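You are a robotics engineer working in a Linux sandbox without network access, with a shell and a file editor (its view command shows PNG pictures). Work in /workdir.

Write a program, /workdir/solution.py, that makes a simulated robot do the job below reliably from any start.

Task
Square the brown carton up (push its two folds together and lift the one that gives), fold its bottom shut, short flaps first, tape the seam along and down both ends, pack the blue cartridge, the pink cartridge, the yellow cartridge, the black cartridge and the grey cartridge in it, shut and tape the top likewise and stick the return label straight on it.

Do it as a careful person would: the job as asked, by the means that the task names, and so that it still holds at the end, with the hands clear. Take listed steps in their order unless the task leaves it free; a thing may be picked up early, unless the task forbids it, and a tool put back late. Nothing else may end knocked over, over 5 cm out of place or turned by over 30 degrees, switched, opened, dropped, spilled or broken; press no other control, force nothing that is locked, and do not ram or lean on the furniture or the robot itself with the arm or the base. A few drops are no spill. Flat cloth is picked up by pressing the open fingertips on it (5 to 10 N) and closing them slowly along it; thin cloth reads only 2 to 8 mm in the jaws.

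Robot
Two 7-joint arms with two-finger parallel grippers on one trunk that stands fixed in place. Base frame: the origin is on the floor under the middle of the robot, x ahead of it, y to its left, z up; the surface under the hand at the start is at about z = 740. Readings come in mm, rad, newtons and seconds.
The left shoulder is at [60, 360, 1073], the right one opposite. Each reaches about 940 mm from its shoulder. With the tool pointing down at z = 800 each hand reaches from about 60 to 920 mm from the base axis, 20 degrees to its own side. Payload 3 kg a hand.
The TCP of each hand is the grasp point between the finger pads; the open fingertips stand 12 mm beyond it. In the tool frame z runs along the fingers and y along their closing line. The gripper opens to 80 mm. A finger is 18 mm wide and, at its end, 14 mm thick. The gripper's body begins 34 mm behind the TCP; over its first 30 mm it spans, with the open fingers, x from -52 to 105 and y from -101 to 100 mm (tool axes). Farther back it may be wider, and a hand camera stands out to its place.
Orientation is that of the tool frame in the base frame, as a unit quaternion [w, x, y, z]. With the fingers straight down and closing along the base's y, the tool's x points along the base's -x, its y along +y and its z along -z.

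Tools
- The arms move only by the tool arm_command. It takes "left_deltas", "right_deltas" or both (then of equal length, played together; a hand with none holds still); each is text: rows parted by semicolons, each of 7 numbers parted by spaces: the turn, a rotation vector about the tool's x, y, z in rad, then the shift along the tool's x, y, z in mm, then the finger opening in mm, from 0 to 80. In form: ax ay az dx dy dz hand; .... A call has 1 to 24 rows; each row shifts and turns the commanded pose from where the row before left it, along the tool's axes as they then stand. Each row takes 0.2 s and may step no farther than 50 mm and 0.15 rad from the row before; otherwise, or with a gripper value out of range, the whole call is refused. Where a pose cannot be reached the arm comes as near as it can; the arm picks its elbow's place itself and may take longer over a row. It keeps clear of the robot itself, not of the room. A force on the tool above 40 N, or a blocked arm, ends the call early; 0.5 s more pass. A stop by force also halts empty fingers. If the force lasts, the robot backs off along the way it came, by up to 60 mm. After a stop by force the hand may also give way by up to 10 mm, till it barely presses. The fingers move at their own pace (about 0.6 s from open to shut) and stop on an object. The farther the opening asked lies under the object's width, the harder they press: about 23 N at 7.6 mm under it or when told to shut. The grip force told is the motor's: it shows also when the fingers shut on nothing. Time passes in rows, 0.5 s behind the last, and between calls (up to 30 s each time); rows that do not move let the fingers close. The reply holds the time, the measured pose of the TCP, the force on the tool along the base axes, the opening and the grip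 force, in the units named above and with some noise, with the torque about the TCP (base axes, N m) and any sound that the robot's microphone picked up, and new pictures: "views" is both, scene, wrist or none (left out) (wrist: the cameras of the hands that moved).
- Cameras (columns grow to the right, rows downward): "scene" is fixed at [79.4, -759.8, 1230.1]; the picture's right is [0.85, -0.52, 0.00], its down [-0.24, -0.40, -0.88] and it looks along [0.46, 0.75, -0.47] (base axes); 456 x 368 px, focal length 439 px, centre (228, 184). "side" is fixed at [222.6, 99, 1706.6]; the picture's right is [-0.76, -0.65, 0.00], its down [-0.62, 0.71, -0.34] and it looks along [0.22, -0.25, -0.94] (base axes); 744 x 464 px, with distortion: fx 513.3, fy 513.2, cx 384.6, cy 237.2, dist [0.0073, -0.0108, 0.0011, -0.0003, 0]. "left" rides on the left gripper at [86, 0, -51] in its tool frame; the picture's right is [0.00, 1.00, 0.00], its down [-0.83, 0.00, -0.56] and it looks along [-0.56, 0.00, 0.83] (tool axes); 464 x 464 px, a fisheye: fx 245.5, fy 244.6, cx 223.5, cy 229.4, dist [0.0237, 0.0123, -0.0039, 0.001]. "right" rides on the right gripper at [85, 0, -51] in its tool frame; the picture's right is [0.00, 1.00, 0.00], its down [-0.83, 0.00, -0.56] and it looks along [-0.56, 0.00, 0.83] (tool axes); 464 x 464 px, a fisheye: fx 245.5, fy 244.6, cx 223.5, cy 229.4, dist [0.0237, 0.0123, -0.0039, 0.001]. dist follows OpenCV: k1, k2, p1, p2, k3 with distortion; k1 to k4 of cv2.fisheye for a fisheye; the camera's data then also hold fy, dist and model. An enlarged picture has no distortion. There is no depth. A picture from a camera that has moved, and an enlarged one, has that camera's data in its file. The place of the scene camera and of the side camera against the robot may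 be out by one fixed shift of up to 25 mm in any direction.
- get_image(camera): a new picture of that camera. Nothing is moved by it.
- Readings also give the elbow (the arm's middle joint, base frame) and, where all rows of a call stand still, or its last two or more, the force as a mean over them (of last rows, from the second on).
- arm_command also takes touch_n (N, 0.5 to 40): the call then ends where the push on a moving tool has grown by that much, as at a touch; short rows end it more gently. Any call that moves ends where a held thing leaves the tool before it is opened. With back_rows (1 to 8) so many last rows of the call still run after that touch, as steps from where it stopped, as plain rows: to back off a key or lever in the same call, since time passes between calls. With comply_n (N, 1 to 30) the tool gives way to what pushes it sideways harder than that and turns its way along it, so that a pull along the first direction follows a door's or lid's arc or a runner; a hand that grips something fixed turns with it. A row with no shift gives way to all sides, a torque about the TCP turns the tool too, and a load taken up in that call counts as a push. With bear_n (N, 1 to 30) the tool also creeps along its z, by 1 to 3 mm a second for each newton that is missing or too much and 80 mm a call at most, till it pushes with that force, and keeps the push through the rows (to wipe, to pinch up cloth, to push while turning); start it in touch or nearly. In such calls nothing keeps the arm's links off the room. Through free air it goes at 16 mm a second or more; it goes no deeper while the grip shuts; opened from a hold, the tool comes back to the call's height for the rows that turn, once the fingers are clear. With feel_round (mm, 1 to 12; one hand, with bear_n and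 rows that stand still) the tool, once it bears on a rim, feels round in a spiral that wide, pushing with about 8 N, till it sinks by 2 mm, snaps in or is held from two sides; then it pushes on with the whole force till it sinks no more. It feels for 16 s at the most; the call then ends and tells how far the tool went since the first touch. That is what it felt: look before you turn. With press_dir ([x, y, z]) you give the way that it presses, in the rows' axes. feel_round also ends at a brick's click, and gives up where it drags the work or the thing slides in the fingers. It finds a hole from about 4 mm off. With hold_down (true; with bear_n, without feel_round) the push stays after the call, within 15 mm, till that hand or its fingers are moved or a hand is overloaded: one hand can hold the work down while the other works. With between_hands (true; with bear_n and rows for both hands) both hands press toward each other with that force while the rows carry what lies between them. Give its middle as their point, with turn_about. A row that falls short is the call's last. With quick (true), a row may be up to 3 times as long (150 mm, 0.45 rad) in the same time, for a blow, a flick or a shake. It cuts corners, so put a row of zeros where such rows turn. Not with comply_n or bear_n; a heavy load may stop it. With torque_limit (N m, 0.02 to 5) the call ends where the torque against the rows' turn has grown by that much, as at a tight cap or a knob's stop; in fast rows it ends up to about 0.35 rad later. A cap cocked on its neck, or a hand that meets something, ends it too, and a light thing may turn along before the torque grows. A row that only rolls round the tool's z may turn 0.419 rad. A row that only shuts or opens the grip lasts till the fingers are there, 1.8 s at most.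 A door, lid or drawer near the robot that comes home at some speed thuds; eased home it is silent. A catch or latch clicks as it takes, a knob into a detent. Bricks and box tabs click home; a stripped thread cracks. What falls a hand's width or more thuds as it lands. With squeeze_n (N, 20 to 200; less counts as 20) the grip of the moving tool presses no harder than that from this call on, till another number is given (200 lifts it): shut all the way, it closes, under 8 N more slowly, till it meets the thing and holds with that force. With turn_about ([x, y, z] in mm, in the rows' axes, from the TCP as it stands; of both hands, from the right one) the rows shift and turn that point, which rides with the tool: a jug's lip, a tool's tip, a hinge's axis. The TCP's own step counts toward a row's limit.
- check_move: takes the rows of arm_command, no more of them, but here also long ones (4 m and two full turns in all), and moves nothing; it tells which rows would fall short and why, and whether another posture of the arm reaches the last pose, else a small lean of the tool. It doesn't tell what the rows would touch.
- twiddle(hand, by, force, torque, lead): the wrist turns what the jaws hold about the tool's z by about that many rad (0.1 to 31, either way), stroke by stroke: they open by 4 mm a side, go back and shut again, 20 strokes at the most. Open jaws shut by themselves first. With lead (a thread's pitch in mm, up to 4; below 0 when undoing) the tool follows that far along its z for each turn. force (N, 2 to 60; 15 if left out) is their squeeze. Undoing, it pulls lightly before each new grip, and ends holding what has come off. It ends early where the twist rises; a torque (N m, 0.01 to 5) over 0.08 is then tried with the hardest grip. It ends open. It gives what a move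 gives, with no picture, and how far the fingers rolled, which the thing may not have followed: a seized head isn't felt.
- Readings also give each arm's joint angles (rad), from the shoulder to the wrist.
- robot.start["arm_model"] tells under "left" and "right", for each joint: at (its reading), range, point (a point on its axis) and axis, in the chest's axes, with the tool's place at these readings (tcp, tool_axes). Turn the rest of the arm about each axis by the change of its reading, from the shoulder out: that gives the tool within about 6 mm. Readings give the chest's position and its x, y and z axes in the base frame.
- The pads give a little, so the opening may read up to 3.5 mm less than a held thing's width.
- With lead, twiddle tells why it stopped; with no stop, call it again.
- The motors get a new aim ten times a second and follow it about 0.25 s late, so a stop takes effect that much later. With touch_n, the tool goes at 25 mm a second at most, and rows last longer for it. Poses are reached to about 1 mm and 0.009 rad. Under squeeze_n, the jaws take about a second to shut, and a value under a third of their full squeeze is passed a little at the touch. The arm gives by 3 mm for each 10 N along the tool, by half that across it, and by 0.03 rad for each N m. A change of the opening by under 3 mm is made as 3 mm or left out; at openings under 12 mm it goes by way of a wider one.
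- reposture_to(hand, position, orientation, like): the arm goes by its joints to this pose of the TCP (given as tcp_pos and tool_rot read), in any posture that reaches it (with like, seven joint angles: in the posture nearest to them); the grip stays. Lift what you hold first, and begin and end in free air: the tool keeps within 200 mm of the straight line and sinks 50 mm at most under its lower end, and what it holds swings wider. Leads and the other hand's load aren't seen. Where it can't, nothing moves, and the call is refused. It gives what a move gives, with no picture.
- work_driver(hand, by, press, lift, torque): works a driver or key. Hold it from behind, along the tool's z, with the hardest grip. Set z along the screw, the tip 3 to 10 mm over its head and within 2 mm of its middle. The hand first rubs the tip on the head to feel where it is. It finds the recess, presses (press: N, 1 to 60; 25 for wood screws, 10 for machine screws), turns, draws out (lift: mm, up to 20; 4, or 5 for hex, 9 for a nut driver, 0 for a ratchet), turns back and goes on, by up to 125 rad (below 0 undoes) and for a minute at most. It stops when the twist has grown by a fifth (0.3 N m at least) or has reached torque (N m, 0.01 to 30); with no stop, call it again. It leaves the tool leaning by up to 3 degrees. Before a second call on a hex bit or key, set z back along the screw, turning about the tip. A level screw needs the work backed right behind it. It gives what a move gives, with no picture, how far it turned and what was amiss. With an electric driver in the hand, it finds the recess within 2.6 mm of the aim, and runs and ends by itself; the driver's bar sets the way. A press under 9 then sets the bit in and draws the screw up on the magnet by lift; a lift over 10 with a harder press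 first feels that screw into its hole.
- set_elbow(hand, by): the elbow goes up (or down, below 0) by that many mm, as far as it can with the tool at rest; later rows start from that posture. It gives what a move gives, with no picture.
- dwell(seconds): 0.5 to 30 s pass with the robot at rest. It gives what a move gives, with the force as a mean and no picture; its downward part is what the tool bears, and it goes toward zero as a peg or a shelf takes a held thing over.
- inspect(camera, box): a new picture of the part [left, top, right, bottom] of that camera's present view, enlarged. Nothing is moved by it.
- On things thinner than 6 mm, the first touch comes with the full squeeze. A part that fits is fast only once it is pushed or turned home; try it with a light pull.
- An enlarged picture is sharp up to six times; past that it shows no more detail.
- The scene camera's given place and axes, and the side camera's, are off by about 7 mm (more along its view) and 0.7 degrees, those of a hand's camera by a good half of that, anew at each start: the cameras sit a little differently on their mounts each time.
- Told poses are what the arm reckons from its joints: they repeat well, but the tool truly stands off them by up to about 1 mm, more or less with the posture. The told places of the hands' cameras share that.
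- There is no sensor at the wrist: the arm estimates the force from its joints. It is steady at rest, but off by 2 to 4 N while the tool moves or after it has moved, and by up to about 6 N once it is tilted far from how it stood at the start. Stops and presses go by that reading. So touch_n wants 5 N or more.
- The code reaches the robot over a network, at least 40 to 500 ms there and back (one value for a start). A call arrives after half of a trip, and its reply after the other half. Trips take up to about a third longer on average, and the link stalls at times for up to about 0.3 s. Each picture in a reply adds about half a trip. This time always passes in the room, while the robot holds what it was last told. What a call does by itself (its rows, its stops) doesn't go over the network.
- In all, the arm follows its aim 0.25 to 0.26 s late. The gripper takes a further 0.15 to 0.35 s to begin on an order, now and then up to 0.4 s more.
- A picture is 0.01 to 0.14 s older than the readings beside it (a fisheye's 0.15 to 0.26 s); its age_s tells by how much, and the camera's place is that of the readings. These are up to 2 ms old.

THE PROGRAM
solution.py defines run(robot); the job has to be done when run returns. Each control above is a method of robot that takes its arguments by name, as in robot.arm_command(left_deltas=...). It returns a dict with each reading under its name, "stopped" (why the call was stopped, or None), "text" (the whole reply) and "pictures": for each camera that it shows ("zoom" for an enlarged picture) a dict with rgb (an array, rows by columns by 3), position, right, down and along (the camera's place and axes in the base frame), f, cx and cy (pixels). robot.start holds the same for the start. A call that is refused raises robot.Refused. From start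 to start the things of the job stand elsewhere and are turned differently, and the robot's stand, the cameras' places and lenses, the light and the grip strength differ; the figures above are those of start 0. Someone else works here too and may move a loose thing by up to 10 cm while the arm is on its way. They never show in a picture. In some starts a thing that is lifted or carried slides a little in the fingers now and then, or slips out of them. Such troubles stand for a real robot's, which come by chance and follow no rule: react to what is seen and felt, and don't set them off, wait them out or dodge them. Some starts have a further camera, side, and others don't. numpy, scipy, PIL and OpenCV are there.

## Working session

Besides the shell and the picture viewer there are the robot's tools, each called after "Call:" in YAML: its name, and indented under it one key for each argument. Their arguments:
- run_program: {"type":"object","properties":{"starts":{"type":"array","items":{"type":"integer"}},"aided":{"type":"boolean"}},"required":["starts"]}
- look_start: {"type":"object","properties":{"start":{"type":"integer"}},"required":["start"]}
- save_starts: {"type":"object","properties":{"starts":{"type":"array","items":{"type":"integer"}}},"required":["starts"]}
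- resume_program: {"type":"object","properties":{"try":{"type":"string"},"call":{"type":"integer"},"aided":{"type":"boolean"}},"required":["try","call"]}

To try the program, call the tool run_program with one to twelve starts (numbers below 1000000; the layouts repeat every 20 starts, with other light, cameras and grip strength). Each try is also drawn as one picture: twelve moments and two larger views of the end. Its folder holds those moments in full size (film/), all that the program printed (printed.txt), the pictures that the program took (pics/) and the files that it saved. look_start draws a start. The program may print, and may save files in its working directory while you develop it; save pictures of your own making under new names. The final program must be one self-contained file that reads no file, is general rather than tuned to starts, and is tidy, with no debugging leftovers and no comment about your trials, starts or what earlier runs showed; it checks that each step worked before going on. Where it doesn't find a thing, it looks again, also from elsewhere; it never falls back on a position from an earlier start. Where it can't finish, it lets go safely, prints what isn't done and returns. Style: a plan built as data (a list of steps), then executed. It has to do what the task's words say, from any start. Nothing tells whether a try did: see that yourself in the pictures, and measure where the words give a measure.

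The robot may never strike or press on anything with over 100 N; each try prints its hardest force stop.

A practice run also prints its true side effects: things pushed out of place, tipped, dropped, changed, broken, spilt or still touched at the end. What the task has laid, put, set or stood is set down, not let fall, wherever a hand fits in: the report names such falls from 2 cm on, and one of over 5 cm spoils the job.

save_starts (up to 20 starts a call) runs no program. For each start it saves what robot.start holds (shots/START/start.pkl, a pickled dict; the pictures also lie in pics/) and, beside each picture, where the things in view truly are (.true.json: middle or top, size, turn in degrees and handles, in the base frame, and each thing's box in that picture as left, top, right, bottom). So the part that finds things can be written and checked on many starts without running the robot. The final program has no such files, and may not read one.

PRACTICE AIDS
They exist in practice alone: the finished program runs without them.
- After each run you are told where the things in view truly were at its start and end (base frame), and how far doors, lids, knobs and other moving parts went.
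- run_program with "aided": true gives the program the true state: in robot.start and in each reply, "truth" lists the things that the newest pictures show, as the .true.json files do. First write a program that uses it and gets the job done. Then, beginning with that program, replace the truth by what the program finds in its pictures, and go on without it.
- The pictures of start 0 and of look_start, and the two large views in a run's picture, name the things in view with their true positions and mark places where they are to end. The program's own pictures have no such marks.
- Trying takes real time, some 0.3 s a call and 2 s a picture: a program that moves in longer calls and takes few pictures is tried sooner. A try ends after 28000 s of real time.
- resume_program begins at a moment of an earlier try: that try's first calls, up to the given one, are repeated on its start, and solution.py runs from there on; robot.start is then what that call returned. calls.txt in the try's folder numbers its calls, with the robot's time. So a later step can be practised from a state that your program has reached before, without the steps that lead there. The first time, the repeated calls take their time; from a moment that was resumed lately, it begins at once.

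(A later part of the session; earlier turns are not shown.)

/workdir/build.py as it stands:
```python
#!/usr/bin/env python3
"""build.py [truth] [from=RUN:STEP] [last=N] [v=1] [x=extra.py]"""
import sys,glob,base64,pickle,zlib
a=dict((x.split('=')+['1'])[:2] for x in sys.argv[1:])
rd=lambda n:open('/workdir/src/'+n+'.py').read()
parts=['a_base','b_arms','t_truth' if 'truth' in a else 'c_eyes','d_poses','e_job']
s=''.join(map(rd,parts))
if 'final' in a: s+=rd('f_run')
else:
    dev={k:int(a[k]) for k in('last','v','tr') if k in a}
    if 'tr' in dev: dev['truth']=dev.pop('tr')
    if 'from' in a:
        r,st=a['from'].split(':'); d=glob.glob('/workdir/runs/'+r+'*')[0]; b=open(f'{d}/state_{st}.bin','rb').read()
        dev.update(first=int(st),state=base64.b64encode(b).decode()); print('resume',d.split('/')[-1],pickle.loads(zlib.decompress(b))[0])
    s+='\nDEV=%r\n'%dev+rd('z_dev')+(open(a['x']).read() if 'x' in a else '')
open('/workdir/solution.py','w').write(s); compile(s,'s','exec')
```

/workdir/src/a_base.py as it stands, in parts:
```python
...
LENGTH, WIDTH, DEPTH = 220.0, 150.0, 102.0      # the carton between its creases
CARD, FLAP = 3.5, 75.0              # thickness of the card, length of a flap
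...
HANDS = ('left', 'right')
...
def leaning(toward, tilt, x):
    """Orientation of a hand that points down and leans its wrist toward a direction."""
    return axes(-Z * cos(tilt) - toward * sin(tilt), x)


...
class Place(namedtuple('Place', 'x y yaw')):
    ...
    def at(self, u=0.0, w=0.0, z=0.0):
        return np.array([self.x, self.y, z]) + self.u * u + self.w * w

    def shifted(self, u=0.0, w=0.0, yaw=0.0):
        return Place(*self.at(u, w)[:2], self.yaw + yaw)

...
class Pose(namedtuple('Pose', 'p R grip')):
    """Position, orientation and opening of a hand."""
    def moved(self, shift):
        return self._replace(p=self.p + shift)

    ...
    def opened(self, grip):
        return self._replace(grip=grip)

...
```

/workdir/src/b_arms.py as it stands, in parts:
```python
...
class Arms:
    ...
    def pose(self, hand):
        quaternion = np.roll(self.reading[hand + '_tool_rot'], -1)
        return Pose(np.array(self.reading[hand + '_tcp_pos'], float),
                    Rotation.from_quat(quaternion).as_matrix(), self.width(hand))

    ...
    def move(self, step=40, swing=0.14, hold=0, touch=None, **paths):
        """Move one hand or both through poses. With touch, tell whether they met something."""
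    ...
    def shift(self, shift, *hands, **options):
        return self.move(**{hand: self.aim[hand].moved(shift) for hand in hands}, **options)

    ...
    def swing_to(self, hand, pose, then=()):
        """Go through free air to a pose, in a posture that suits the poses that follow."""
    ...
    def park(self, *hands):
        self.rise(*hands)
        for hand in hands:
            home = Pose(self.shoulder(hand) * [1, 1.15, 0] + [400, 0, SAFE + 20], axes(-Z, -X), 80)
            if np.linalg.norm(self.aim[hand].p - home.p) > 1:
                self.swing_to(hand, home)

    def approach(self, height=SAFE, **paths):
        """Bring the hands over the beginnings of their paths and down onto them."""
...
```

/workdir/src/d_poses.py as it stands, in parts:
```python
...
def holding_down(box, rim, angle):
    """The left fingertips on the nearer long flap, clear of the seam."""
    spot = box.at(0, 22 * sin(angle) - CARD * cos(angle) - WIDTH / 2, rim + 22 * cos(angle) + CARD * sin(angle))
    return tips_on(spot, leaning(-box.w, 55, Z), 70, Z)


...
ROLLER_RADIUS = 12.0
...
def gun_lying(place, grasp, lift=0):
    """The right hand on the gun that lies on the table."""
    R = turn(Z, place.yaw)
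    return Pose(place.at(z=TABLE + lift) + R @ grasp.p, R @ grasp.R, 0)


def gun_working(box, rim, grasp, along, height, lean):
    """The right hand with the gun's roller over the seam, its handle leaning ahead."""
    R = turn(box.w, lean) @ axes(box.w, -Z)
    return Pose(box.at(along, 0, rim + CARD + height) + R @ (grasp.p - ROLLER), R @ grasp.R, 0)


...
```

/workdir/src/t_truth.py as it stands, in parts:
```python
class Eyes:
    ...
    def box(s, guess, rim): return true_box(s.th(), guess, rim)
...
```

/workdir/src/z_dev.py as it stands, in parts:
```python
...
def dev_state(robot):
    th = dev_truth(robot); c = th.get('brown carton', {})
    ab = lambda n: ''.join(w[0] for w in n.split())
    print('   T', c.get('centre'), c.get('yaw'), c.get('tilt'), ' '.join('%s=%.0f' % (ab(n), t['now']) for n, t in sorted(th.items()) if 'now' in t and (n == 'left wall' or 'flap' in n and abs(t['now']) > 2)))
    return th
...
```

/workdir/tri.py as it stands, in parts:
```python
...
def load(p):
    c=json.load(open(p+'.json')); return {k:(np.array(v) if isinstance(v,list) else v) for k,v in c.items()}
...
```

```bash
cd /workdir; cat sv.py; cat last.sh lz.sh mont.py
```

```text
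import pickle,numpy as np
def survey(s):
    log,th=pickle.load(open(f'/workdir/runs/{"045" if s<10 else "046"}_start{s}/survey.pkl','rb'))
    return {e[0]:e[1] for e in log},{e[0]:e[2] for e in log if len(e)>2},th
#!/bin/bash
# last.sh N cols width : montage of the last N pictures of the newest run
d=$(ls -d runs/* | tail -1); python3 mont.py v/m.png ${2:-3} ${3:-560} $(ls $d/pics/*.png | tail -$1); tail -1 $d/calls.txt
#!/bin/bash
d=$(ls -d runs/* | tail -1); python3 mont.py v/m.png ${2:-3} ${3:-560} $(ls $d/pics/*.png | grep -v -e side -e scene| tail -$1); tail -${4:-1} $d/calls.txt | sed 's/arm_command/a/;s/get_image/g/;s/inspect/i/;s/ [0-9.]* s//' | tr '\n' ';'
import sys,cv2,numpy as np
def mont(files,out,cols=3,w=None,label=True):
    ims=[cv2.imread(f) for f in files]
    H=max(i.shape[0] for i in ims); W=max(i.shape[1] for i in ims)
    if w: H=int(H*w/W); W0=W; W=w
    cells=[]
    for f,i in zip(files,ims):
        if w: 
            s=min(W/i.shape[1],H/i.shape[0]); i=cv2.resize(i,None,fx=s,fy=s,interpolation=cv2.INTER_AREA if s<1 else cv2.INTER_CUBIC)
        c=np.zeros((H,W,3),np.uint8); i=i[:H,:W]; c[:i.shape[0],:i.shape[1]]=i
        if label: cv2.putText(c,f.split('/')[-1][:-4],(3,14),0,0.45,(0,255,255),1)
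        cells.append(c)
    while len(cells)%cols: cells.append(np.zeros((H,W,3),np.uint8))
    cv2.imwrite(out,np.vstack([np.hstack(cells[i:i+cols]) for i in range(0,len(cells),cols)]))
if __name__=='__main__':
    mont(sys.argv[4:],sys.argv[1],int(sys.argv[2]),int(sys.argv[3]) or None)
```

```bash
cd /workdir; cat x1.py; cat off.py; ls runs | tail -5; tail -30 runs/057_start0/printed.txt; python3 -c "
import json;print(json.dumps(json.load(open('shots/0/pics/000_side.true.json')))[:6000])" 2>/dev/null || ls shots/0 shots/0/*
```

```text
def extra(job, robot):
    arms=job.arms; box=job.carton
    arms.park('right')
    robot.inspect(camera='side',box=[300,110,500,270]); robot.inspect(camera='scene',box=[120,110,340,310])
import sys,pickle,numpy as np
src=''.join(open('/workdir/src/%s.py'%n).read() for n in('a_base','b_arms','d_poses'))
exec(src)
from lib0 import ARM
np.set_printoptions(precision=2,suppress=True,linewidth=200)
K={h:Kinematics(ARM[h],np.array([0,0,1073.])) for h in HANDS}
def spheres(h,q):
    p,R,pts,ax=K[h].forward(np.array([q],float)); p,R,pts,ax=p[0],R[0],pts[0],ax[0]
    fore=pts[4]-ax[4]*np.sign(ax[4]@(pts[4]-pts[3]))*384
    chain=[(pts[0]-Z*300,75),(pts[0],75),(pts[2],68),(pts[3],72),(fore,68),((fore+pts[4])/2,62),(pts[4],62),(pts[6],52),(p-100*R[:,2],45)]
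    out=[]
    for (a,r),(b,r2) in zip(chain,chain[1:]):
        for t in np.linspace(0,1,max(2,int(np.linalg.norm(b-a)/40))): out.append([*(a+(b-a)*t),r+(r2-r)*t])
    for y in(-75,-37,0,37,75): out.append([*(p+R@[0,y,-65]),28])
    out.append([*(p+R@[85,0,-62]),20])
    return np.array(out)
def gap(ql,qr):
    a,b=spheres('left',ql),spheres('right',qr)
    d=np.linalg.norm(a[:,None,:3]-b[None,:,:3],axis=2)-a[:,None,3]-b[None,:,3]
    return d.min()
def own(h,q):
    a=spheres(h,q); c=a[:9]; w=a[-12:]
    return (np.linalg.norm(c[:,None,:3]-w[None,:,:3],axis=2)-c[:,None,3]-w[None,:,3]).min()
def track(h,path):
    q,c=K[h].posture(path); qs=[]; q=q[None]
    for p in path: q,_=K[h].solve(p,q,16); qs.append(q[0])
    return qs,c
def pair(paths):
    t={h:track(h,paths[h]) for h in paths}; n=max(len(t[h][0]) for h in t)
    g=min(gap(t['left'][0][min(i,len(t['left'][0])-1)],t['right'][0][min(i,len(t['right'][0])-1)]) for i in range(n)) if len(t)>1 else 999
    return [round(float(t[h][1]),1) for h in t],int(g),int(min(own(h,q) for h in t for q in t[h][0]))
if __name__=='__main__':
    print(gap([1.253, 0.972, -0.017, 0.963, -0.602, 1.557, -0.995],[0.204, 0.778, -0.086, 1.182, 1.344, 2.178, 1.515]))
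    from sv import survey
    for s in range(20):
        th=survey(s)[2]; g=th.get('green tape gun'); t=th.get('cartridge tray'); lf=th.get('carton leaflet')
        cs=[th[c+' cartridge'] for c in('blue','pink','yellow','black','grey')]
        yl=min(c['centre'][1] for c in cs)-58
        if g:
            P=Place(*g['centre'][:2],g['yaw']).shifted(-84.7,-17); yr=max(P.at(120,25)[1]+52,P.at(-61,10)[1],P.at(223,-32)[1]+12)
        else: yr=np.nan
        print(s,'tray',int(yl),'gun',round(yr),'mid',round((yl+yr)/2),'gap',round(yl-yr)) if g else print(s,'tray',yl)
053_start0
054_start0
055_start0
056_start0
057_start0
#9 tape the bottom @110
   115 l [ 430 -175  934] F[-2  2 12] g70.0 
   116 r [ 536 -150 1220] F[ 0  4 -7] g21.9 
   117 r [ 647  -38 1013] F[ 1  4 -6] g21.9 
   118 r [ 642  -44 1048] F[ 0  4 -6] g22.1 
   119 r [ 574 -149 1172] F[ 1  5 -6] g22.1 
   120 r [ 556 -130 1104] F[1 4 5] g21.9 
   123 r [ 279 -407 1025] F[ 0  3 -6] g21.9 
   124 r [ 279 -407 1016] F[ 2  4 -6] g21.9 
   125 r [ 284 -402 1014] F[-3  2 -6] g22.1 
   126 r [ 284 -402  983] F[-2  0 -7] g22.1 
   127 r [ 325 -361 1024] F[ 1  3 -7] g22.1 
   128 r [ 330 -357 1030] F[ 1  3 -7] g22.1 
   129 r [ 451 -236 1221] F[ 1  3 -6] g22.1 
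   T [419.0, -158.0, 866.0] -135.0 90 bbf=90 fbf=90 lbf=90 rbf=90
#10 put the tape gun back @134
   137 r [ 475 -530  770] F[ 1  0 -2] g22.1 stopped in row 6 (right hand): the force on the tool changed by as much as was asked; the 
   T [419.0, -158.0, 866.0] -135.0 90 bbf=90 fbf=90 rbf=90
{"time_s": 0.0, "things": [{"name": "brown carton", "centre": [444.0, -182.0, 742.0], "size": [220.0, 101.0, 4.0], "yaw": -102.0, "tilt": 0, "foot_top_z": [740.0, 743.0]}, {"name": "blue cartridge", "centre": [345.0, 84.0, 764.0], "size": [88.0, 24.0, 40.0], "yaw": -92.0, "tilt": 0, "foot_top_z": [744.0, 784.0], "box": [315, 340, 359, 385]}, {"name": "brown carton inside", "top": [400.0, -173.0, 818.0], "size": [208.0, 138.0], "yaw": -102.0}, {"name": "pink cartridge", "centre": [400.0, 80.0, 764.0], "size": [88.0, 24.0, 40.0], "yaw": -97.0, "tilt": 0, "foot_top_z": [744.0, 784.0], "box": [293, 319, 339, 362]}, {"name": "yellow cartridge", "centre": [456.0, 77.0, 764.0], "size": [88.0, 24.0, 40.0], "yaw": -93.0, "tilt": 0, "foot_top_z": [744.0, 784.0], "box": [273, 297, 318, 341]}, {"name": "black cartridge", "centre": [512.0, 73.0, 764.0], "size": [88.0, 24.0, 40.0], "yaw": -91.0, "tilt": 0, "foot_top_z": [744.0, 784.0], "box": [253, 276, 298, 321]}, {"name": "grey cartridge", "centre": [568.0, 69.0, 764.0], "size": [88.0, 24.0, 40.0], "yaw": -96.0, "tilt": 0, "foot_top_z": [744.0, 784.0], "box": [233, 257, 279, 299]}, {"name": "return label", "centre": [496.0, 255.0, 815.0], "size": [64.0, 100.0, 0.0], "yaw": -115.0, "tilt": 0, "foot_top_z": [814.0, 816.0], "box": [174, 342, 228, 413]}, {"name": "label feeder", "centre": [526.0, 241.0, 777.0], "size": [120.0, 118.0, 75.0], "yaw": -115.0, "tilt": 0, "foot_top_z": [740.0, 815.0], "box": [153, 314, 248, 404]}, {"name": "brown carton left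 top flap", "centre": [534.0, -165.0, 748.0], "handles": [[564.0, -171.0, 748.0]], "moves": "turns", "axis": [0.2, 0.98, -0.03], "pivot": [497.0, -157.0, 748.0], "now": 0.0, "shut_open": [90.0, 0.0], "box": [314, 172, 393, 241]}, {"name": "brown carton front top flap", "centre": [531.0, -200.0, 742.0], "handles": [[560.0, -206.0, 742.0]], "moves": "turns", "axis": [-0.2, -0.98, 0.0], "pivot": [494.0, -192.0, 742.0], "now": 0.0, "shut_open": [90.0, 0.0], "box": [314, 171, 394, 239]}, {"name": "brown carton left wall", "centre": [451.0, -148.0, 748.0], "moves": "turns", "axis": [-0.98, 0.2, 0.0], "pivot": [436.0, -221.0, 749.0], "now": 2.0, "shut_open": [90.0, 0.0], "box": [334, 199, 423, 278]}, {"name": "brown carton back top flap", "centre": [501.0, -347.0, 751.0], "handles": [[530.0, -353.0, 751.0]], "moves": "turns", "axis": [0.2, 0.98, 0.0], "pivot": [463.0, -339.0, 751.0], "now": 0.0, "shut_open": [90.0, 0.0], "box": [372, 116, 474, 195]}, {"name": "brown carton back wall", "centre": [414.0, -329.0, 751.0], "moves": "turns", "axis": [-0.98, 0.2, 0.0], "pivot": [392.0, -437.0, 749.0], "now": 178.0, "shut_open": [90.0, 0.0], "box": [393, 139, 507, 235]}, {"name": "brown carton right top flap", "centre": [490.0, -381.0, 744.0], "handles": [[519.0, -387.0, 744.0]], "moves": "turns", "axis": [-0.2, -0.98, 0.03], "pivot": [453.0, -373.0, 744.0], "now": -0.0, "shut_open": [90.0, 0.0]}, {"name": "brown carton left bottom flap", "centre": [368.0, -131.0, 748.0], "handles": [[334.0, -148.0, 749.0]], "moves": "turns", "axis": [-0.2, -0.98, 0.03], "pivot": [405.0, -138.0, 748.0], "now": 0.0, "shut_open": [90.0, 0.0], "box": [364, 234, 446, 307]}]}
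```

```bash
cd /workdir; cat > x1.py <<'E'
def extra(job, robot):
    arms=job.arms; box=job.carton
    # left camera: x toward -u so that the camera stands out away and looks back at the wall
    R=leaning(-box.u,20,-box.u)
    arms.swing_to('left',Pose(box.at(-260,0,1040),R,80))
    robot.get_image(camera='left')
    arms.park('left')
    robot.inspect(camera='scene',box=[120,110,340,310])
E
./build.py truth v=1 from=057:11 last=11 x=x1.py
```

```text
resume 057_start0 142
```

Call:
resume_program:
  try: "057_start0"
  call: 142
  aided: true

```text
start 0: the program ran to its end; ended at 326 s after 17 calls; force stops 0; side effects: none; picture: runs/058_start0/film.png
truly, at the start (base frame, mm): brown carton middle [444.0, -182.0, 742.0], turned -102.0 degrees; blue cartridge middle [345.0, 84.0, 764.0], turned -92.0 degrees; brown carton inside top [400.0, -173.0, 818.0], turned -102.0 degrees; pink cartridge middle [400.0, 80.0, 764.0], turned -97.0 degrees; yellow cartridge middle [456.0, 77.0, 764.0], turned -93.0 degrees; black cartridge middle [512.0, 73.0, 764.0], turned -91.0 degrees; grey cartridge middle [568.0, 69.0, 764.0], turned -96.0 degrees; return label middle [496.0, 255.0, 815.0], turned -115.0 degrees; label feeder middle [526.0, 241.0, 777.0], turned -115.0 degrees; brown carton left top flap middle [534.0, -165.0, 748.0], turned to 0.0 degrees (shut 90.0, open 0.0); brown carton front top flap middle [531.0, -200.0, 742.0], turned to 0.0 degrees (shut 90.0, open 0.0); brown carton left wall middle [451.0, -148.0, 748.0], turned to 2.0 degrees (shut 90.0, open 0.0); brown carton back top flap middle [501.0, -347.0, 751.0], turned to 0.0 degrees (shut 90.0, open 0.0); brown carton back wall middle [414.0, -329.0, 751.0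], turned to 178.0 degrees (shut 90.0, open 0.0); brown carton right top flap middle [490.0, -381.0, 744.0], turned to -0.0 degrees (shut 90.0, open 0.0); brown carton left bottom flap middle [368.0, -131.0, 748.0], turned to 0.0 degrees (shut 90.0, open 0.0)
truly, at the end (base frame, mm): brown carton middle [397.0, -192.0, 866.0], turned -105.0 degrees; blue cartridge middle [345.0, 84.0, 764.0], turned -92.0 degrees; brown carton inside top [471.0, -212.0, 911.0], turned -105.0 degrees; pink cartridge middle [400.0, 80.0, 764.0], turned -97.0 degrees; yellow cartridge middle [456.0, 77.0, 764.0], turned -93.0 degrees; black cartridge middle [512.0, 73.0, 764.0], turned -91.0 degrees; grey cartridge middle [568.0, 69.0, 764.0], turned -96.0 degrees; return label middle [496.0, 255.0, 815.0], turned -115.0 degrees; brown carton back bottom flap middle [507.0, -228.0, 917.0], turned to 90.1 degrees (shut 90.0, open 0.0); brown carton right bottom flap middle [453.0, -286.0, 913.0], turned to 90.0 degrees (shut 90.0, open 0.0); brown carton left bottom flap middle [488.0, -143.0, 913.0], turned to 90.1 degrees (shut 90.0, open 0.0); brown carton back wall middle [544.0, -238.0, 866.0], turned to 92.6 degrees (shut 90.0, open 0.0); brown carton front bottom flap middle [434.0, -201.0, 917.0], turned to 90.3 degrees (shut 90.0, open 0.0); brown carton right wall middle [442.0, -323.0, 866.0], turned to 87.4 degrees (shut 90.0, open 0.0); brown carton left wall middle [500.0, -107.0, 866.0], turned to 87.4 degrees (shut 90.0, open 0.0); brown carton back top flap middle [543.0, -238.0, 778.0], turned to 0.7 degrees (shut 90.0, open 0.0)
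truly, parts that move: brown carton left top flap turns from 90 (shut) to 0 (open) degrees: 0 at the start, 0 to 0 on the way, 0 at the end; brown carton front top flap turns from 90 (shut) to 0 (open) degrees: 0 at the start, 0 to 0.1 on the way, 0.1 at the end; brown carton left wall turns from 90 (shut) to 0 (open) degrees: 2 at the start, 2 to 87.4 on the way, 87.4 at the end; brown carton back top flap turns from 90 (shut) to 0 (open) degrees: 0 at the start, 0 to 0.7 on the way, 0.7 at the end; brown carton back wall turns from 90 (shut) to 0 (open) degrees: 178 at the start, 92.6 to 178 on the way, 92.6 at the end; brown carton right top flap turns from 90 (shut) to 0 (open) degrees: -0 at the start, -0 to -0 on the way, 0 at the end; brown carton left bottom flap turns from 90 (shut) to 0 (open) degrees: 0 at the start, 0 to 90.2 on the way, 90.1 at the end; brown carton back bottom flap turns from 90 (shut) to 0 (open) degrees: 42.1 at the start, 42.1 to 90.3 on the way, 90.1 at the end
#11 turn the carton back @142
   149 l [ 408 -150  899] F[-9  8  1] g59.8 r [ 534 -278  901] F[ 8 -8  0] g60.1 
   150 l [ 383 -191  898] F[-10   5   0] g60.1 r [ 557 -238  900] F[ 9 -4  0] g60.0 
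   T [397.0, -192.0, 866.0] -105.0 90 bbf=90 fbf=90 lbf=90 lw=87 rbf=90
```

```bash
cd /workdir; ./lz.sh 2 2 600
```

```text
159 i;
```

View /workdir/v/m.png

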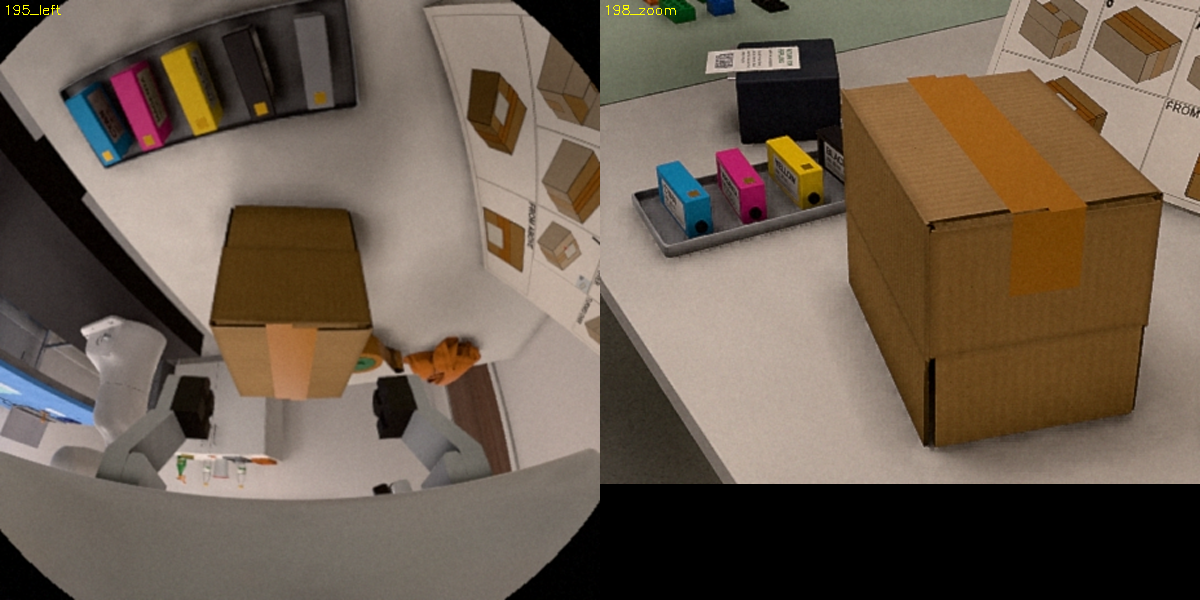

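```bash
cd /workdir; cat > x1.py <<'E'
def extra(job, robot):
    arms=job.arms; rim=job.rim
    box=job.eyes.box(job.carton,rim)[0]
    def gun(along, height, lean, aside=0):
        return gun_working(box.shifted(w=aside), rim, job.grasp, along, height, lean)
    wall = LENGTH / 2 + CARD + ROLLER_RADIUS
    holding=[holding_down(box, rim, 90)]
    arms.approach(left=[holding[0].moved(Z * 15), *holding])
    arms.move(left=holding + [holding[-1].moved(Z * -5)], step=4, hold=2)
    arms.move(right=[gun(-wall - 15, 80, -30), gun(-wall - 12, -38, -30)],step=20,hold=3)
    for d in (0,2,4):
        arms.move(right=gun(-wall+d,-38,-30),step=3,hold=3)
    arms.move(right=gun(-wall+4,-24,-30),step=3,hold=3)
    arms.move(right=gun(-wall+4,-8,-30),step=3,hold=3)
    arms.move(right=[gun(-wall - 5, -4, -30),gun(-wall-5,30,-20),gun(-104,30,5)],step=8,hold=3)
    arms.move(right=[gun(-104,130,5)],step=8,hold=3)
    robot.inspect(camera='scene',box=[120,60,340,260])
    robot.inspect(camera='side',box=[280,110,500,330])
    dev_state(robot)
E
./build.py truth v=2 from=057:10 last=9 x=x1.py
```

```text
resume 057_start0 134
```

Call:
resume_program:
  try: "057_start0"
  call: 134
  aided: true

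```text
start 0: the program ran to its end; ended at 317 s after 18 calls; force stops 0; side effects: return carton front bottom is still touched; return gun is still touched; picture: runs/059_start0/film.png
truly, at the start (base frame, mm): brown carton middle [444.0, -182.0, 742.0], turned -102.0 degrees; blue cartridge middle [345.0, 84.0, 764.0], turned -92.0 degrees; brown carton inside top [400.0, -173.0, 818.0], turned -102.0 degrees; pink cartridge middle [400.0, 80.0, 764.0], turned -97.0 degrees; yellow cartridge middle [456.0, 77.0, 764.0], turned -93.0 degrees; black cartridge middle [512.0, 73.0, 764.0], turned -91.0 degrees; grey cartridge middle [568.0, 69.0, 764.0], turned -96.0 degrees; return label middle [496.0, 255.0, 815.0], turned -115.0 degrees; label feeder middle [526.0, 241.0, 777.0], turned -115.0 degrees; brown carton left top flap middle [534.0, -165.0, 748.0], turned to 0.0 degrees (shut 90.0, open 0.0); brown carton front top flap middle [531.0, -200.0, 742.0], turned to 0.0 degrees (shut 90.0, open 0.0); brown carton left wall middle [451.0, -148.0, 748.0], turned to 2.0 degrees (shut 90.0, open 0.0); brown carton back top flap middle [501.0, -347.0, 751.0], turned to 0.0 degrees (shut 90.0, open 0.0); brown carton back wall middle [414.0, -329.0, 751.0], turned to 178.0 degrees (shut 90.0, open 0.0); brown carton right top flap middle [490.0, -381.0, 744.0], turned to -0.0 degrees (shut 90.0, open 0.0); brown carton left bottom flap middle [368.0, -131.0, 748.0], turned to 0.0 degrees (shut 90.0, open 0.0)
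truly, at the end (base frame, mm): brown carton middle [419.0, -158.0, 866.0], turned -135.0 degrees; blue cartridge middle [345.0, 84.0, 764.0], turned -92.0 degrees; brown carton inside top [473.0, -212.0, 911.0], turned -135.0 degrees; pink cartridge middle [400.0, 80.0, 764.0], turned -97.0 degrees; yellow cartridge middle [456.0, 77.0, 764.0], turned -93.0 degrees; black cartridge middle [512.0, 73.0, 764.0], turned -91.0 degrees; grey cartridge middle [568.0, 69.0, 764.0], turned -96.0 degrees; return label middle [496.0, 255.0, 815.0], turned -115.0 degrees; brown carton front bottom flap middle [446.0, -185.0, 917.0], turned to 90.3 degrees (shut 90.0, open 0.0); green tape gun middle [572.0, -114.0, 1195.0], turned 42.0 degrees; brown carton left bottom flap middle [522.0, -161.0, 913.0], turned to 90.2 degrees (shut 90.0, open 0.0); brown carton right bottom flap middle [420.0, -268.0, 913.0], turned to 90.0 degrees (shut 90.0, open 0.0); brown carton back bottom flap middle [496.0, -244.0, 917.0], turned to 89.9 degrees (shut 90.0, open 0.0); brown carton left wall middle [550.0, -135.0, 866.0], turned to 87.4 degrees (shut 90.0, open 0.0); brown carton right wall middle [392.0, -294.0, 866.0], turned to 87.4 degrees (shut 90.0, open 0.0); brown carton back wall middle [523.0, -271.0, 866.0], turned to 92.6 degrees (shut 90.0, open 0.0)
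truly, parts that move: brown carton left top flap turns from 90 (shut) to 0 (open) degrees: 0 at the start, 0 to 0 on the way, 0 at the end; brown carton front top flap turns from 90 (shut) to 0 (open) degrees: 0 at the start, 0 to 0 on the way, 0 at the end; brown carton left wall turns from 90 (shut) to 0 (open) degrees: 2 at the start, 2 to 87.4 on the way, 87.4 at the end; brown carton back top flap turns from 90 (shut) to 0 (open) degrees: 0 at the start, 0 to 0 on the way, 0 at the end; brown carton back wall turns from 90 (shut) to 0 (open) degrees: 178 at the start, 92.6 to 178 on the way, 92.6 at the end; brown carton right top flap turns from 90 (shut) to 0 (open) degrees: -0 at the start, -0 to -0 on the way, 0 at the end; brown carton left bottom flap turns from 90 (shut) to 0 (open) degrees: 0 at the start, 0 to 90.2 on the way, 90.2 at the end; brown carton back bottom flap turns from 90 (shut) to 0 (open) degrees: 42.1 at the start, 42.1 to 90.3 on the way, 89.9 at the end
   137 l [ 430 -173 1070] F[ 1  3 -1] g70.0 
   138 l [ 431 -173  949] F[-1  3  0] g70.0 
   139 l [ 431 -174  933] F[-1  1 10] g69.9 
   140 r [ 650  -37 1016] F[ 1  4 -6] g21.9 
   141 r [ 641  -45 1016] F[ 3  6 -6] g22.1 
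   142 r [ 640  -46 1016] F[ 3  6 -6] g22.1 
   143 r [ 639  -48 1016] F[ 4  7 -5] g22.1 
   144 r [ 638  -48 1030] F[ 2  7 -6] g22.1 
   145 r [ 639  -48 1045] F[ 3  6 -6] g22.1 
   146 r [ 558 -128 1124] F[ 0  3 -6] g22.1 
   147 r [ 558 -128 1124] F[ 0  3 -6] g22.1 
   148 r [ 558 -128 1224] F[ 2  4 -7] g22.1 
   T [419.0, -158.0, 866.0] -135.0 90 bbf=90 fbf=90 lbf=90 lw=87 rbf=90
```

```bash
cd /workdir; ./lz.sh 2 2 600
```

```text
152 g;
```

View /workdir/v/m.png

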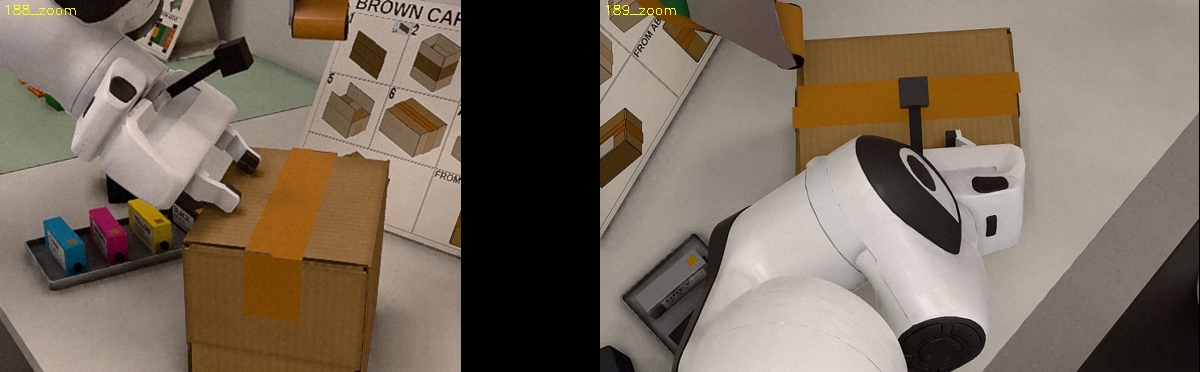

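```bash
cd /workdir; cat > x1.py <<'E'
def extra(job, robot):
    arms=job.arms; box=job.carton
    for h in HANDS: arms.reading=robot.dwell(seconds=0.5); arms.aim[h]=arms.pose(h).opened(0 if h=='right' else 70)
    arms.shift(Z*40,'left'); arms.park('left')
    arms.swing_to('right',gun_lying(job.gun,job.grasp,330))
    R=leaning(-box.u,10,-box.u)
    arms.swing_to('left',Pose(box.at(-200,0,1040),R,80))
    robot.get_image(camera='left')
E
./build.py truth v=2 from=057:10 last=9 x=x1.py
```

```text
resume 057_start0 134
```

Call:
resume_program:
  try: "059_start0"
  call: 148
  aided: true

```text
start 0: the program crashed; ended at 322 s after 5 calls; force stops 1, the hardest at 40 N; side effects: return gun is still touched; picture: runs/060_start0/film.png
truly, at the start (base frame, mm): brown carton middle [444.0, -182.0, 742.0], turned -102.0 degrees; blue cartridge middle [345.0, 84.0, 764.0], turned -92.0 degrees; brown carton inside top [400.0, -173.0, 818.0], turned -102.0 degrees; pink cartridge middle [400.0, 80.0, 764.0], turned -97.0 degrees; yellow cartridge middle [456.0, 77.0, 764.0], turned -93.0 degrees; black cartridge middle [512.0, 73.0, 764.0], turned -91.0 degrees; grey cartridge middle [568.0, 69.0, 764.0], turned -96.0 degrees; return label middle [496.0, 255.0, 815.0], turned -115.0 degrees; label feeder middle [526.0, 241.0, 777.0], turned -115.0 degrees; brown carton left top flap middle [534.0, -165.0, 748.0], turned to 0.0 degrees (shut 90.0, open 0.0); brown carton front top flap middle [531.0, -200.0, 742.0], turned to 0.0 degrees (shut 90.0, open 0.0); brown carton left wall middle [451.0, -148.0, 748.0], turned to 2.0 degrees (shut 90.0, open 0.0); brown carton back top flap middle [501.0, -347.0, 751.0], turned to 0.0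 degrees (shut 90.0, open 0.0); brown carton back wall middle [414.0, -329.0, 751.0], turned to 178.0 degrees (shut 90.0, open 0.0); brown carton right top flap middle [490.0, -381.0, 744.0], turned to -0.0 degrees (shut 90.0, open 0.0); brown carton left bottom flap middle [368.0, -131.0, 748.0], turned to 0.0 degrees (shut 90.0, open 0.0)
truly, at the end (base frame, mm): brown carton middle [418.0, -157.0, 866.0], turned -135.0 degrees; blue cartridge middle [345.0, 84.0, 764.0], turned -92.0 degrees; brown carton inside top [473.0, -211.0, 911.0], turned -135.0 degrees; pink cartridge middle [400.0, 80.0, 764.0], turned -97.0 degrees; yellow cartridge middle [456.0, 77.0, 764.0], turned -93.0 degrees; black cartridge middle [512.0, 73.0, 764.0], turned -91.0 degrees; grey cartridge middle [568.0, 69.0, 764.0], turned -96.0 degrees; return label middle [496.0, 255.0, 815.0], turned -115.0 degrees; green tape gun middle [597.0, -87.0, 1207.0], turned 60.0 degrees; brown carton left bottom flap middle [521.0, -161.0, 913.0], turned to 90.1 degrees (shut 90.0, open 0.0); brown carton left wall middle [549.0, -135.0, 866.0], turned to 87.4 degrees (shut 90.0, open 0.0); brown carton front bottom flap middle [445.0, -184.0, 917.0], turned to 90.3 degrees (shut 90.0, open 0.0); brown carton back bottom flap middle [495.0, -243.0, 917.0], turned to 89.9 degrees (shut 90.0, open 0.0); brown carton right bottom flap middle [419.0, -267.0, 913.0], turned to 90.0 degrees (shut 90.0, open 0.0); brown carton left top flap middle [549.0, -135.0, 782.0], turned to 0.0 degrees (shut 90.0, open 0.0); brown carton back wall middle [522.0, -270.0, 866.0], turned to 92.6 degrees (shut 90.0, open 0.0)
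truly, parts that move: brown carton left top flap turns from 90 (shut) to 0 (open) degrees: 0 at the start, 0 to 0 on the way, 0 at the end; brown carton front top flap turns from 90 (shut) to 0 (open) degrees: 0 at the start, 0 to 0 on the way, 0 at the end; brown carton left wall turns from 90 (shut) to 0 (open) degrees: 2 at the start, 2 to 87.4 on the way, 87.4 at the end; brown carton back top flap turns from 90 (shut) to 0 (open) degrees: 0 at the start, 0 to 0 on the way, 0 at the end; brown carton back wall turns from 90 (shut) to 0 (open) degrees: 178 at the start, 92.6 to 178 on the way, 92.6 at the end; brown carton right top flap turns from 90 (shut) to 0 (open) degrees: -0 at the start, -0 to -0 on the way, -0 at the end; brown carton left bottom flap turns from 90 (shut) to 0 (open) degrees: 0 at the start, 0 to 90.2 on the way, 90.1 at the end; brown carton back bottom flap turns from 90 (shut) to 0 (open) degrees: 90.1 at the start, 89.9 to 90.1 on the way, 89.9 at the end
   137 l [ 432 -173  968] F[-1  2 -2] g70.0 
   138 l [ 432 -173 1065] F[-2  2 -1] g70.0 
   139 l [ 565  -22 1114] F[-6 -3 -8] g70.0 stopped (right hand): the force on the tool passed its limit at 40 N (the readings are fro
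Traceback (most recent call last):
  File "solution.py", line 778, in run
    if 'extra' in globals(): extra(job, robot)
                             ~~~~~^^^^^^^^^^^^
  File "solution.py", line 782, in extra
    arms.shift(Z*40,'left'); arms.park('left')
                             ~~~~~~~~~^^^^^^^^
  File "solution.py", line 315, in park
    self.swing_to(hand, home)
    ~~~~~~~~~~~~~^^^^^^^^^^^^
  File "solution.py", line 306, in swing_to
    raise Trouble(self.reading['stopped'])
<run_path>.Trouble: stopped (right hand): the force on the tool passed its limit at 40 N (the readings are from after the stop); the commanded pose is now the measured one
```

```bash
cd /workdir; ./lz.sh 1 1 600
```

```text
153 reposture_to;ls: cannot access 'runs/060_start0/pics/*.png': No such file or directory
Traceback (most recent call last):
  File "/workdir/mont.py", line 16, in <module>
    mont(sys.argv[4:],sys.argv[1],int(sys.argv[2]),int(sys.argv[3]) or None)
    ~~~~^^^^^^^^^^^^^^^^^^^^^^^^^^^^^^^^^^^^^^^^^^^^^^^^^^^^^^^^^^^^^^^^^^^^
  File "/workdir/mont.py", line 4, in mont
    H=max(i.shape[0] for i in ims); W=max(i.shape[1] for i in ims)
ValueError: max() iterable argument is empty
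```

View /workdir/v/m.png

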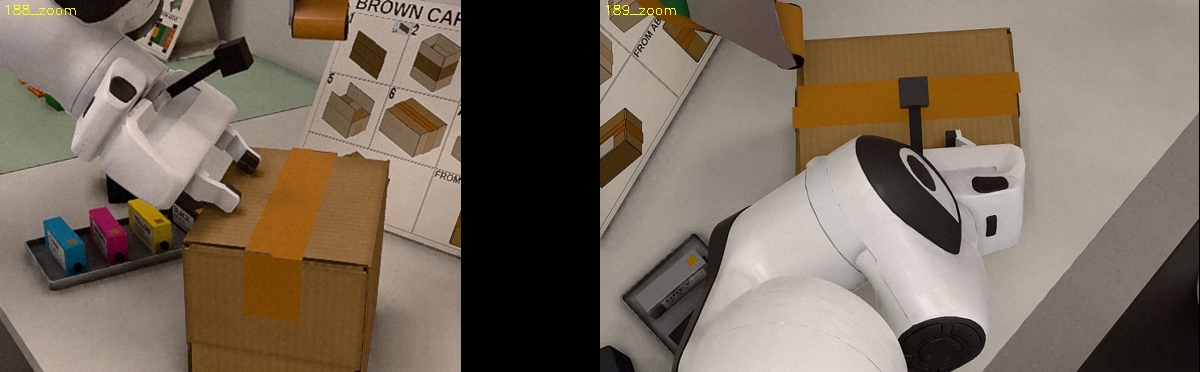

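```bash
cd /workdir; cat > x1.py <<'E'
def extra(job, robot):
    arms=job.arms; box=job.carton
    for h in HANDS: arms.reading=robot.dwell(seconds=0.5); arms.aim[h]=arms.pose(h).opened(0 if h=='right' else 70)
    arms.shift(box.u*150,'right')
    arms.swing_to('right',gun_lying(job.gun,job.grasp,330))
    arms.shift(Z*40,'left'); arms.park('left')
    R=leaning(-box.u,10,-box.u)
    arms.swing_to('left',Pose(box.at(-200,0,1040),R,80))
    robot.get_image(camera='left')
E
./build.py truth v=1 from=057:10 last=9 x=x1.py
```

```text
resume 057_start0 134
```

Call:
resume_program:
  try: "059_start0"
  call: 148
  aided: true

```text
start 0: the program ran to its end; ended at 332 s after 9 calls; force stops 0; side effects: return gun is still touched; picture: runs/061_start0/film.png
truly, at the start (base frame, mm): brown carton middle [444.0, -182.0, 742.0], turned -102.0 degrees; blue cartridge middle [345.0, 84.0, 764.0], turned -92.0 degrees; brown carton inside top [400.0, -173.0, 818.0], turned -102.0 degrees; pink cartridge middle [400.0, 80.0, 764.0], turned -97.0 degrees; yellow cartridge middle [456.0, 77.0, 764.0], turned -93.0 degrees; black cartridge middle [512.0, 73.0, 764.0], turned -91.0 degrees; grey cartridge middle [568.0, 69.0, 764.0], turned -96.0 degrees; return label middle [496.0, 255.0, 815.0], turned -115.0 degrees; label feeder middle [526.0, 241.0, 777.0], turned -115.0 degrees; brown carton left top flap middle [534.0, -165.0, 748.0], turned to 0.0 degrees (shut 90.0, open 0.0); brown carton front top flap middle [531.0, -200.0, 742.0], turned to 0.0 degrees (shut 90.0, open 0.0); brown carton left wall middle [451.0, -148.0, 748.0], turned to 2.0 degrees (shut 90.0, open 0.0); brown carton back top flap middle [501.0, -347.0, 751.0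], turned to 0.0 degrees (shut 90.0, open 0.0); brown carton back wall middle [414.0, -329.0, 751.0], turned to 178.0 degrees (shut 90.0, open 0.0); brown carton right top flap middle [490.0, -381.0, 744.0], turned to -0.0 degrees (shut 90.0, open 0.0); brown carton left bottom flap middle [368.0, -131.0, 748.0], turned to 0.0 degrees (shut 90.0, open 0.0)
truly, at the end (base frame, mm): brown carton middle [419.0, -158.0, 866.0], turned -135.0 degrees; blue cartridge middle [345.0, 84.0, 764.0], turned -92.0 degrees; brown carton inside top [473.0, -212.0, 911.0], turned -135.0 degrees; pink cartridge middle [400.0, 80.0, 764.0], turned -97.0 degrees; yellow cartridge middle [456.0, 77.0, 764.0], turned -93.0 degrees; black cartridge middle [512.0, 73.0, 764.0], turned -91.0 degrees; grey cartridge middle [568.0, 69.0, 764.0], turned -96.0 degrees; return label middle [496.0, 255.0, 815.0], turned -115.0 degrees; green tape gun middle [508.0, -518.0, 1099.0], turned -10.0 degrees; brown carton left bottom flap middle [522.0, -161.0, 913.0], turned to 90.1 degrees (shut 90.0, open 0.0); brown carton left wall middle [550.0, -135.0, 866.0], turned to 87.4 degrees (shut 90.0, open 0.0); brown carton front bottom flap middle [446.0, -185.0, 917.0], turned to 90.3 degrees (shut 90.0, open 0.0); brown carton back bottom flap middle [496.0, -244.0, 917.0], turned to 89.9 degrees (shut 90.0, open 0.0); brown carton left top flap middle [550.0, -135.0, 782.0], turned to 0.0 degrees (shut 90.0, open 0.0); brown carton back wall middle [523.0, -271.0, 866.0], turned to 92.6 degrees (shut 90.0, open 0.0); brown carton right bottom flap middle [420.0, -267.0, 913.0], turned to 90.0 degrees (shut 90.0, open 0.0)
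truly, parts that move: brown carton left top flap turns from 90 (shut) to 0 (open) degrees: 0 at the start, 0 to 0 on the way, 0 at the end; brown carton front top flap turns from 90 (shut) to 0 (open) degrees: 0 at the start, 0 to 0 on the way, 0 at the end; brown carton left wall turns from 90 (shut) to 0 (open) degrees: 2 at the start, 2 to 87.4 on the way, 87.4 at the end; brown carton back top flap turns from 90 (shut) to 0 (open) degrees: 0 at the start, 0 to 0 on the way, 0 at the end; brown carton back wall turns from 90 (shut) to 0 (open) degrees: 178 at the start, 92.6 to 178 on the way, 92.6 at the end; brown carton right top flap turns from 90 (shut) to 0 (open) degrees: -0 at the start, -0 to -0 on the way, 0 at the end; brown carton left bottom flap turns from 90 (shut) to 0 (open) degrees: 0 at the start, 0 to 90.2 on the way, 90.1 at the end; brown carton front bottom flap turns from 90 (shut) to 0 (open) degrees: 90.3 at the start, 90.3 to 90.3 on the way, 90.3 at the end
   137 r [ 452 -234 1224] F[ 0  3 -6] g22.1
```

```bash
cd /workdir; ./lz.sh 1 1 500
```

```text
157 g;
```

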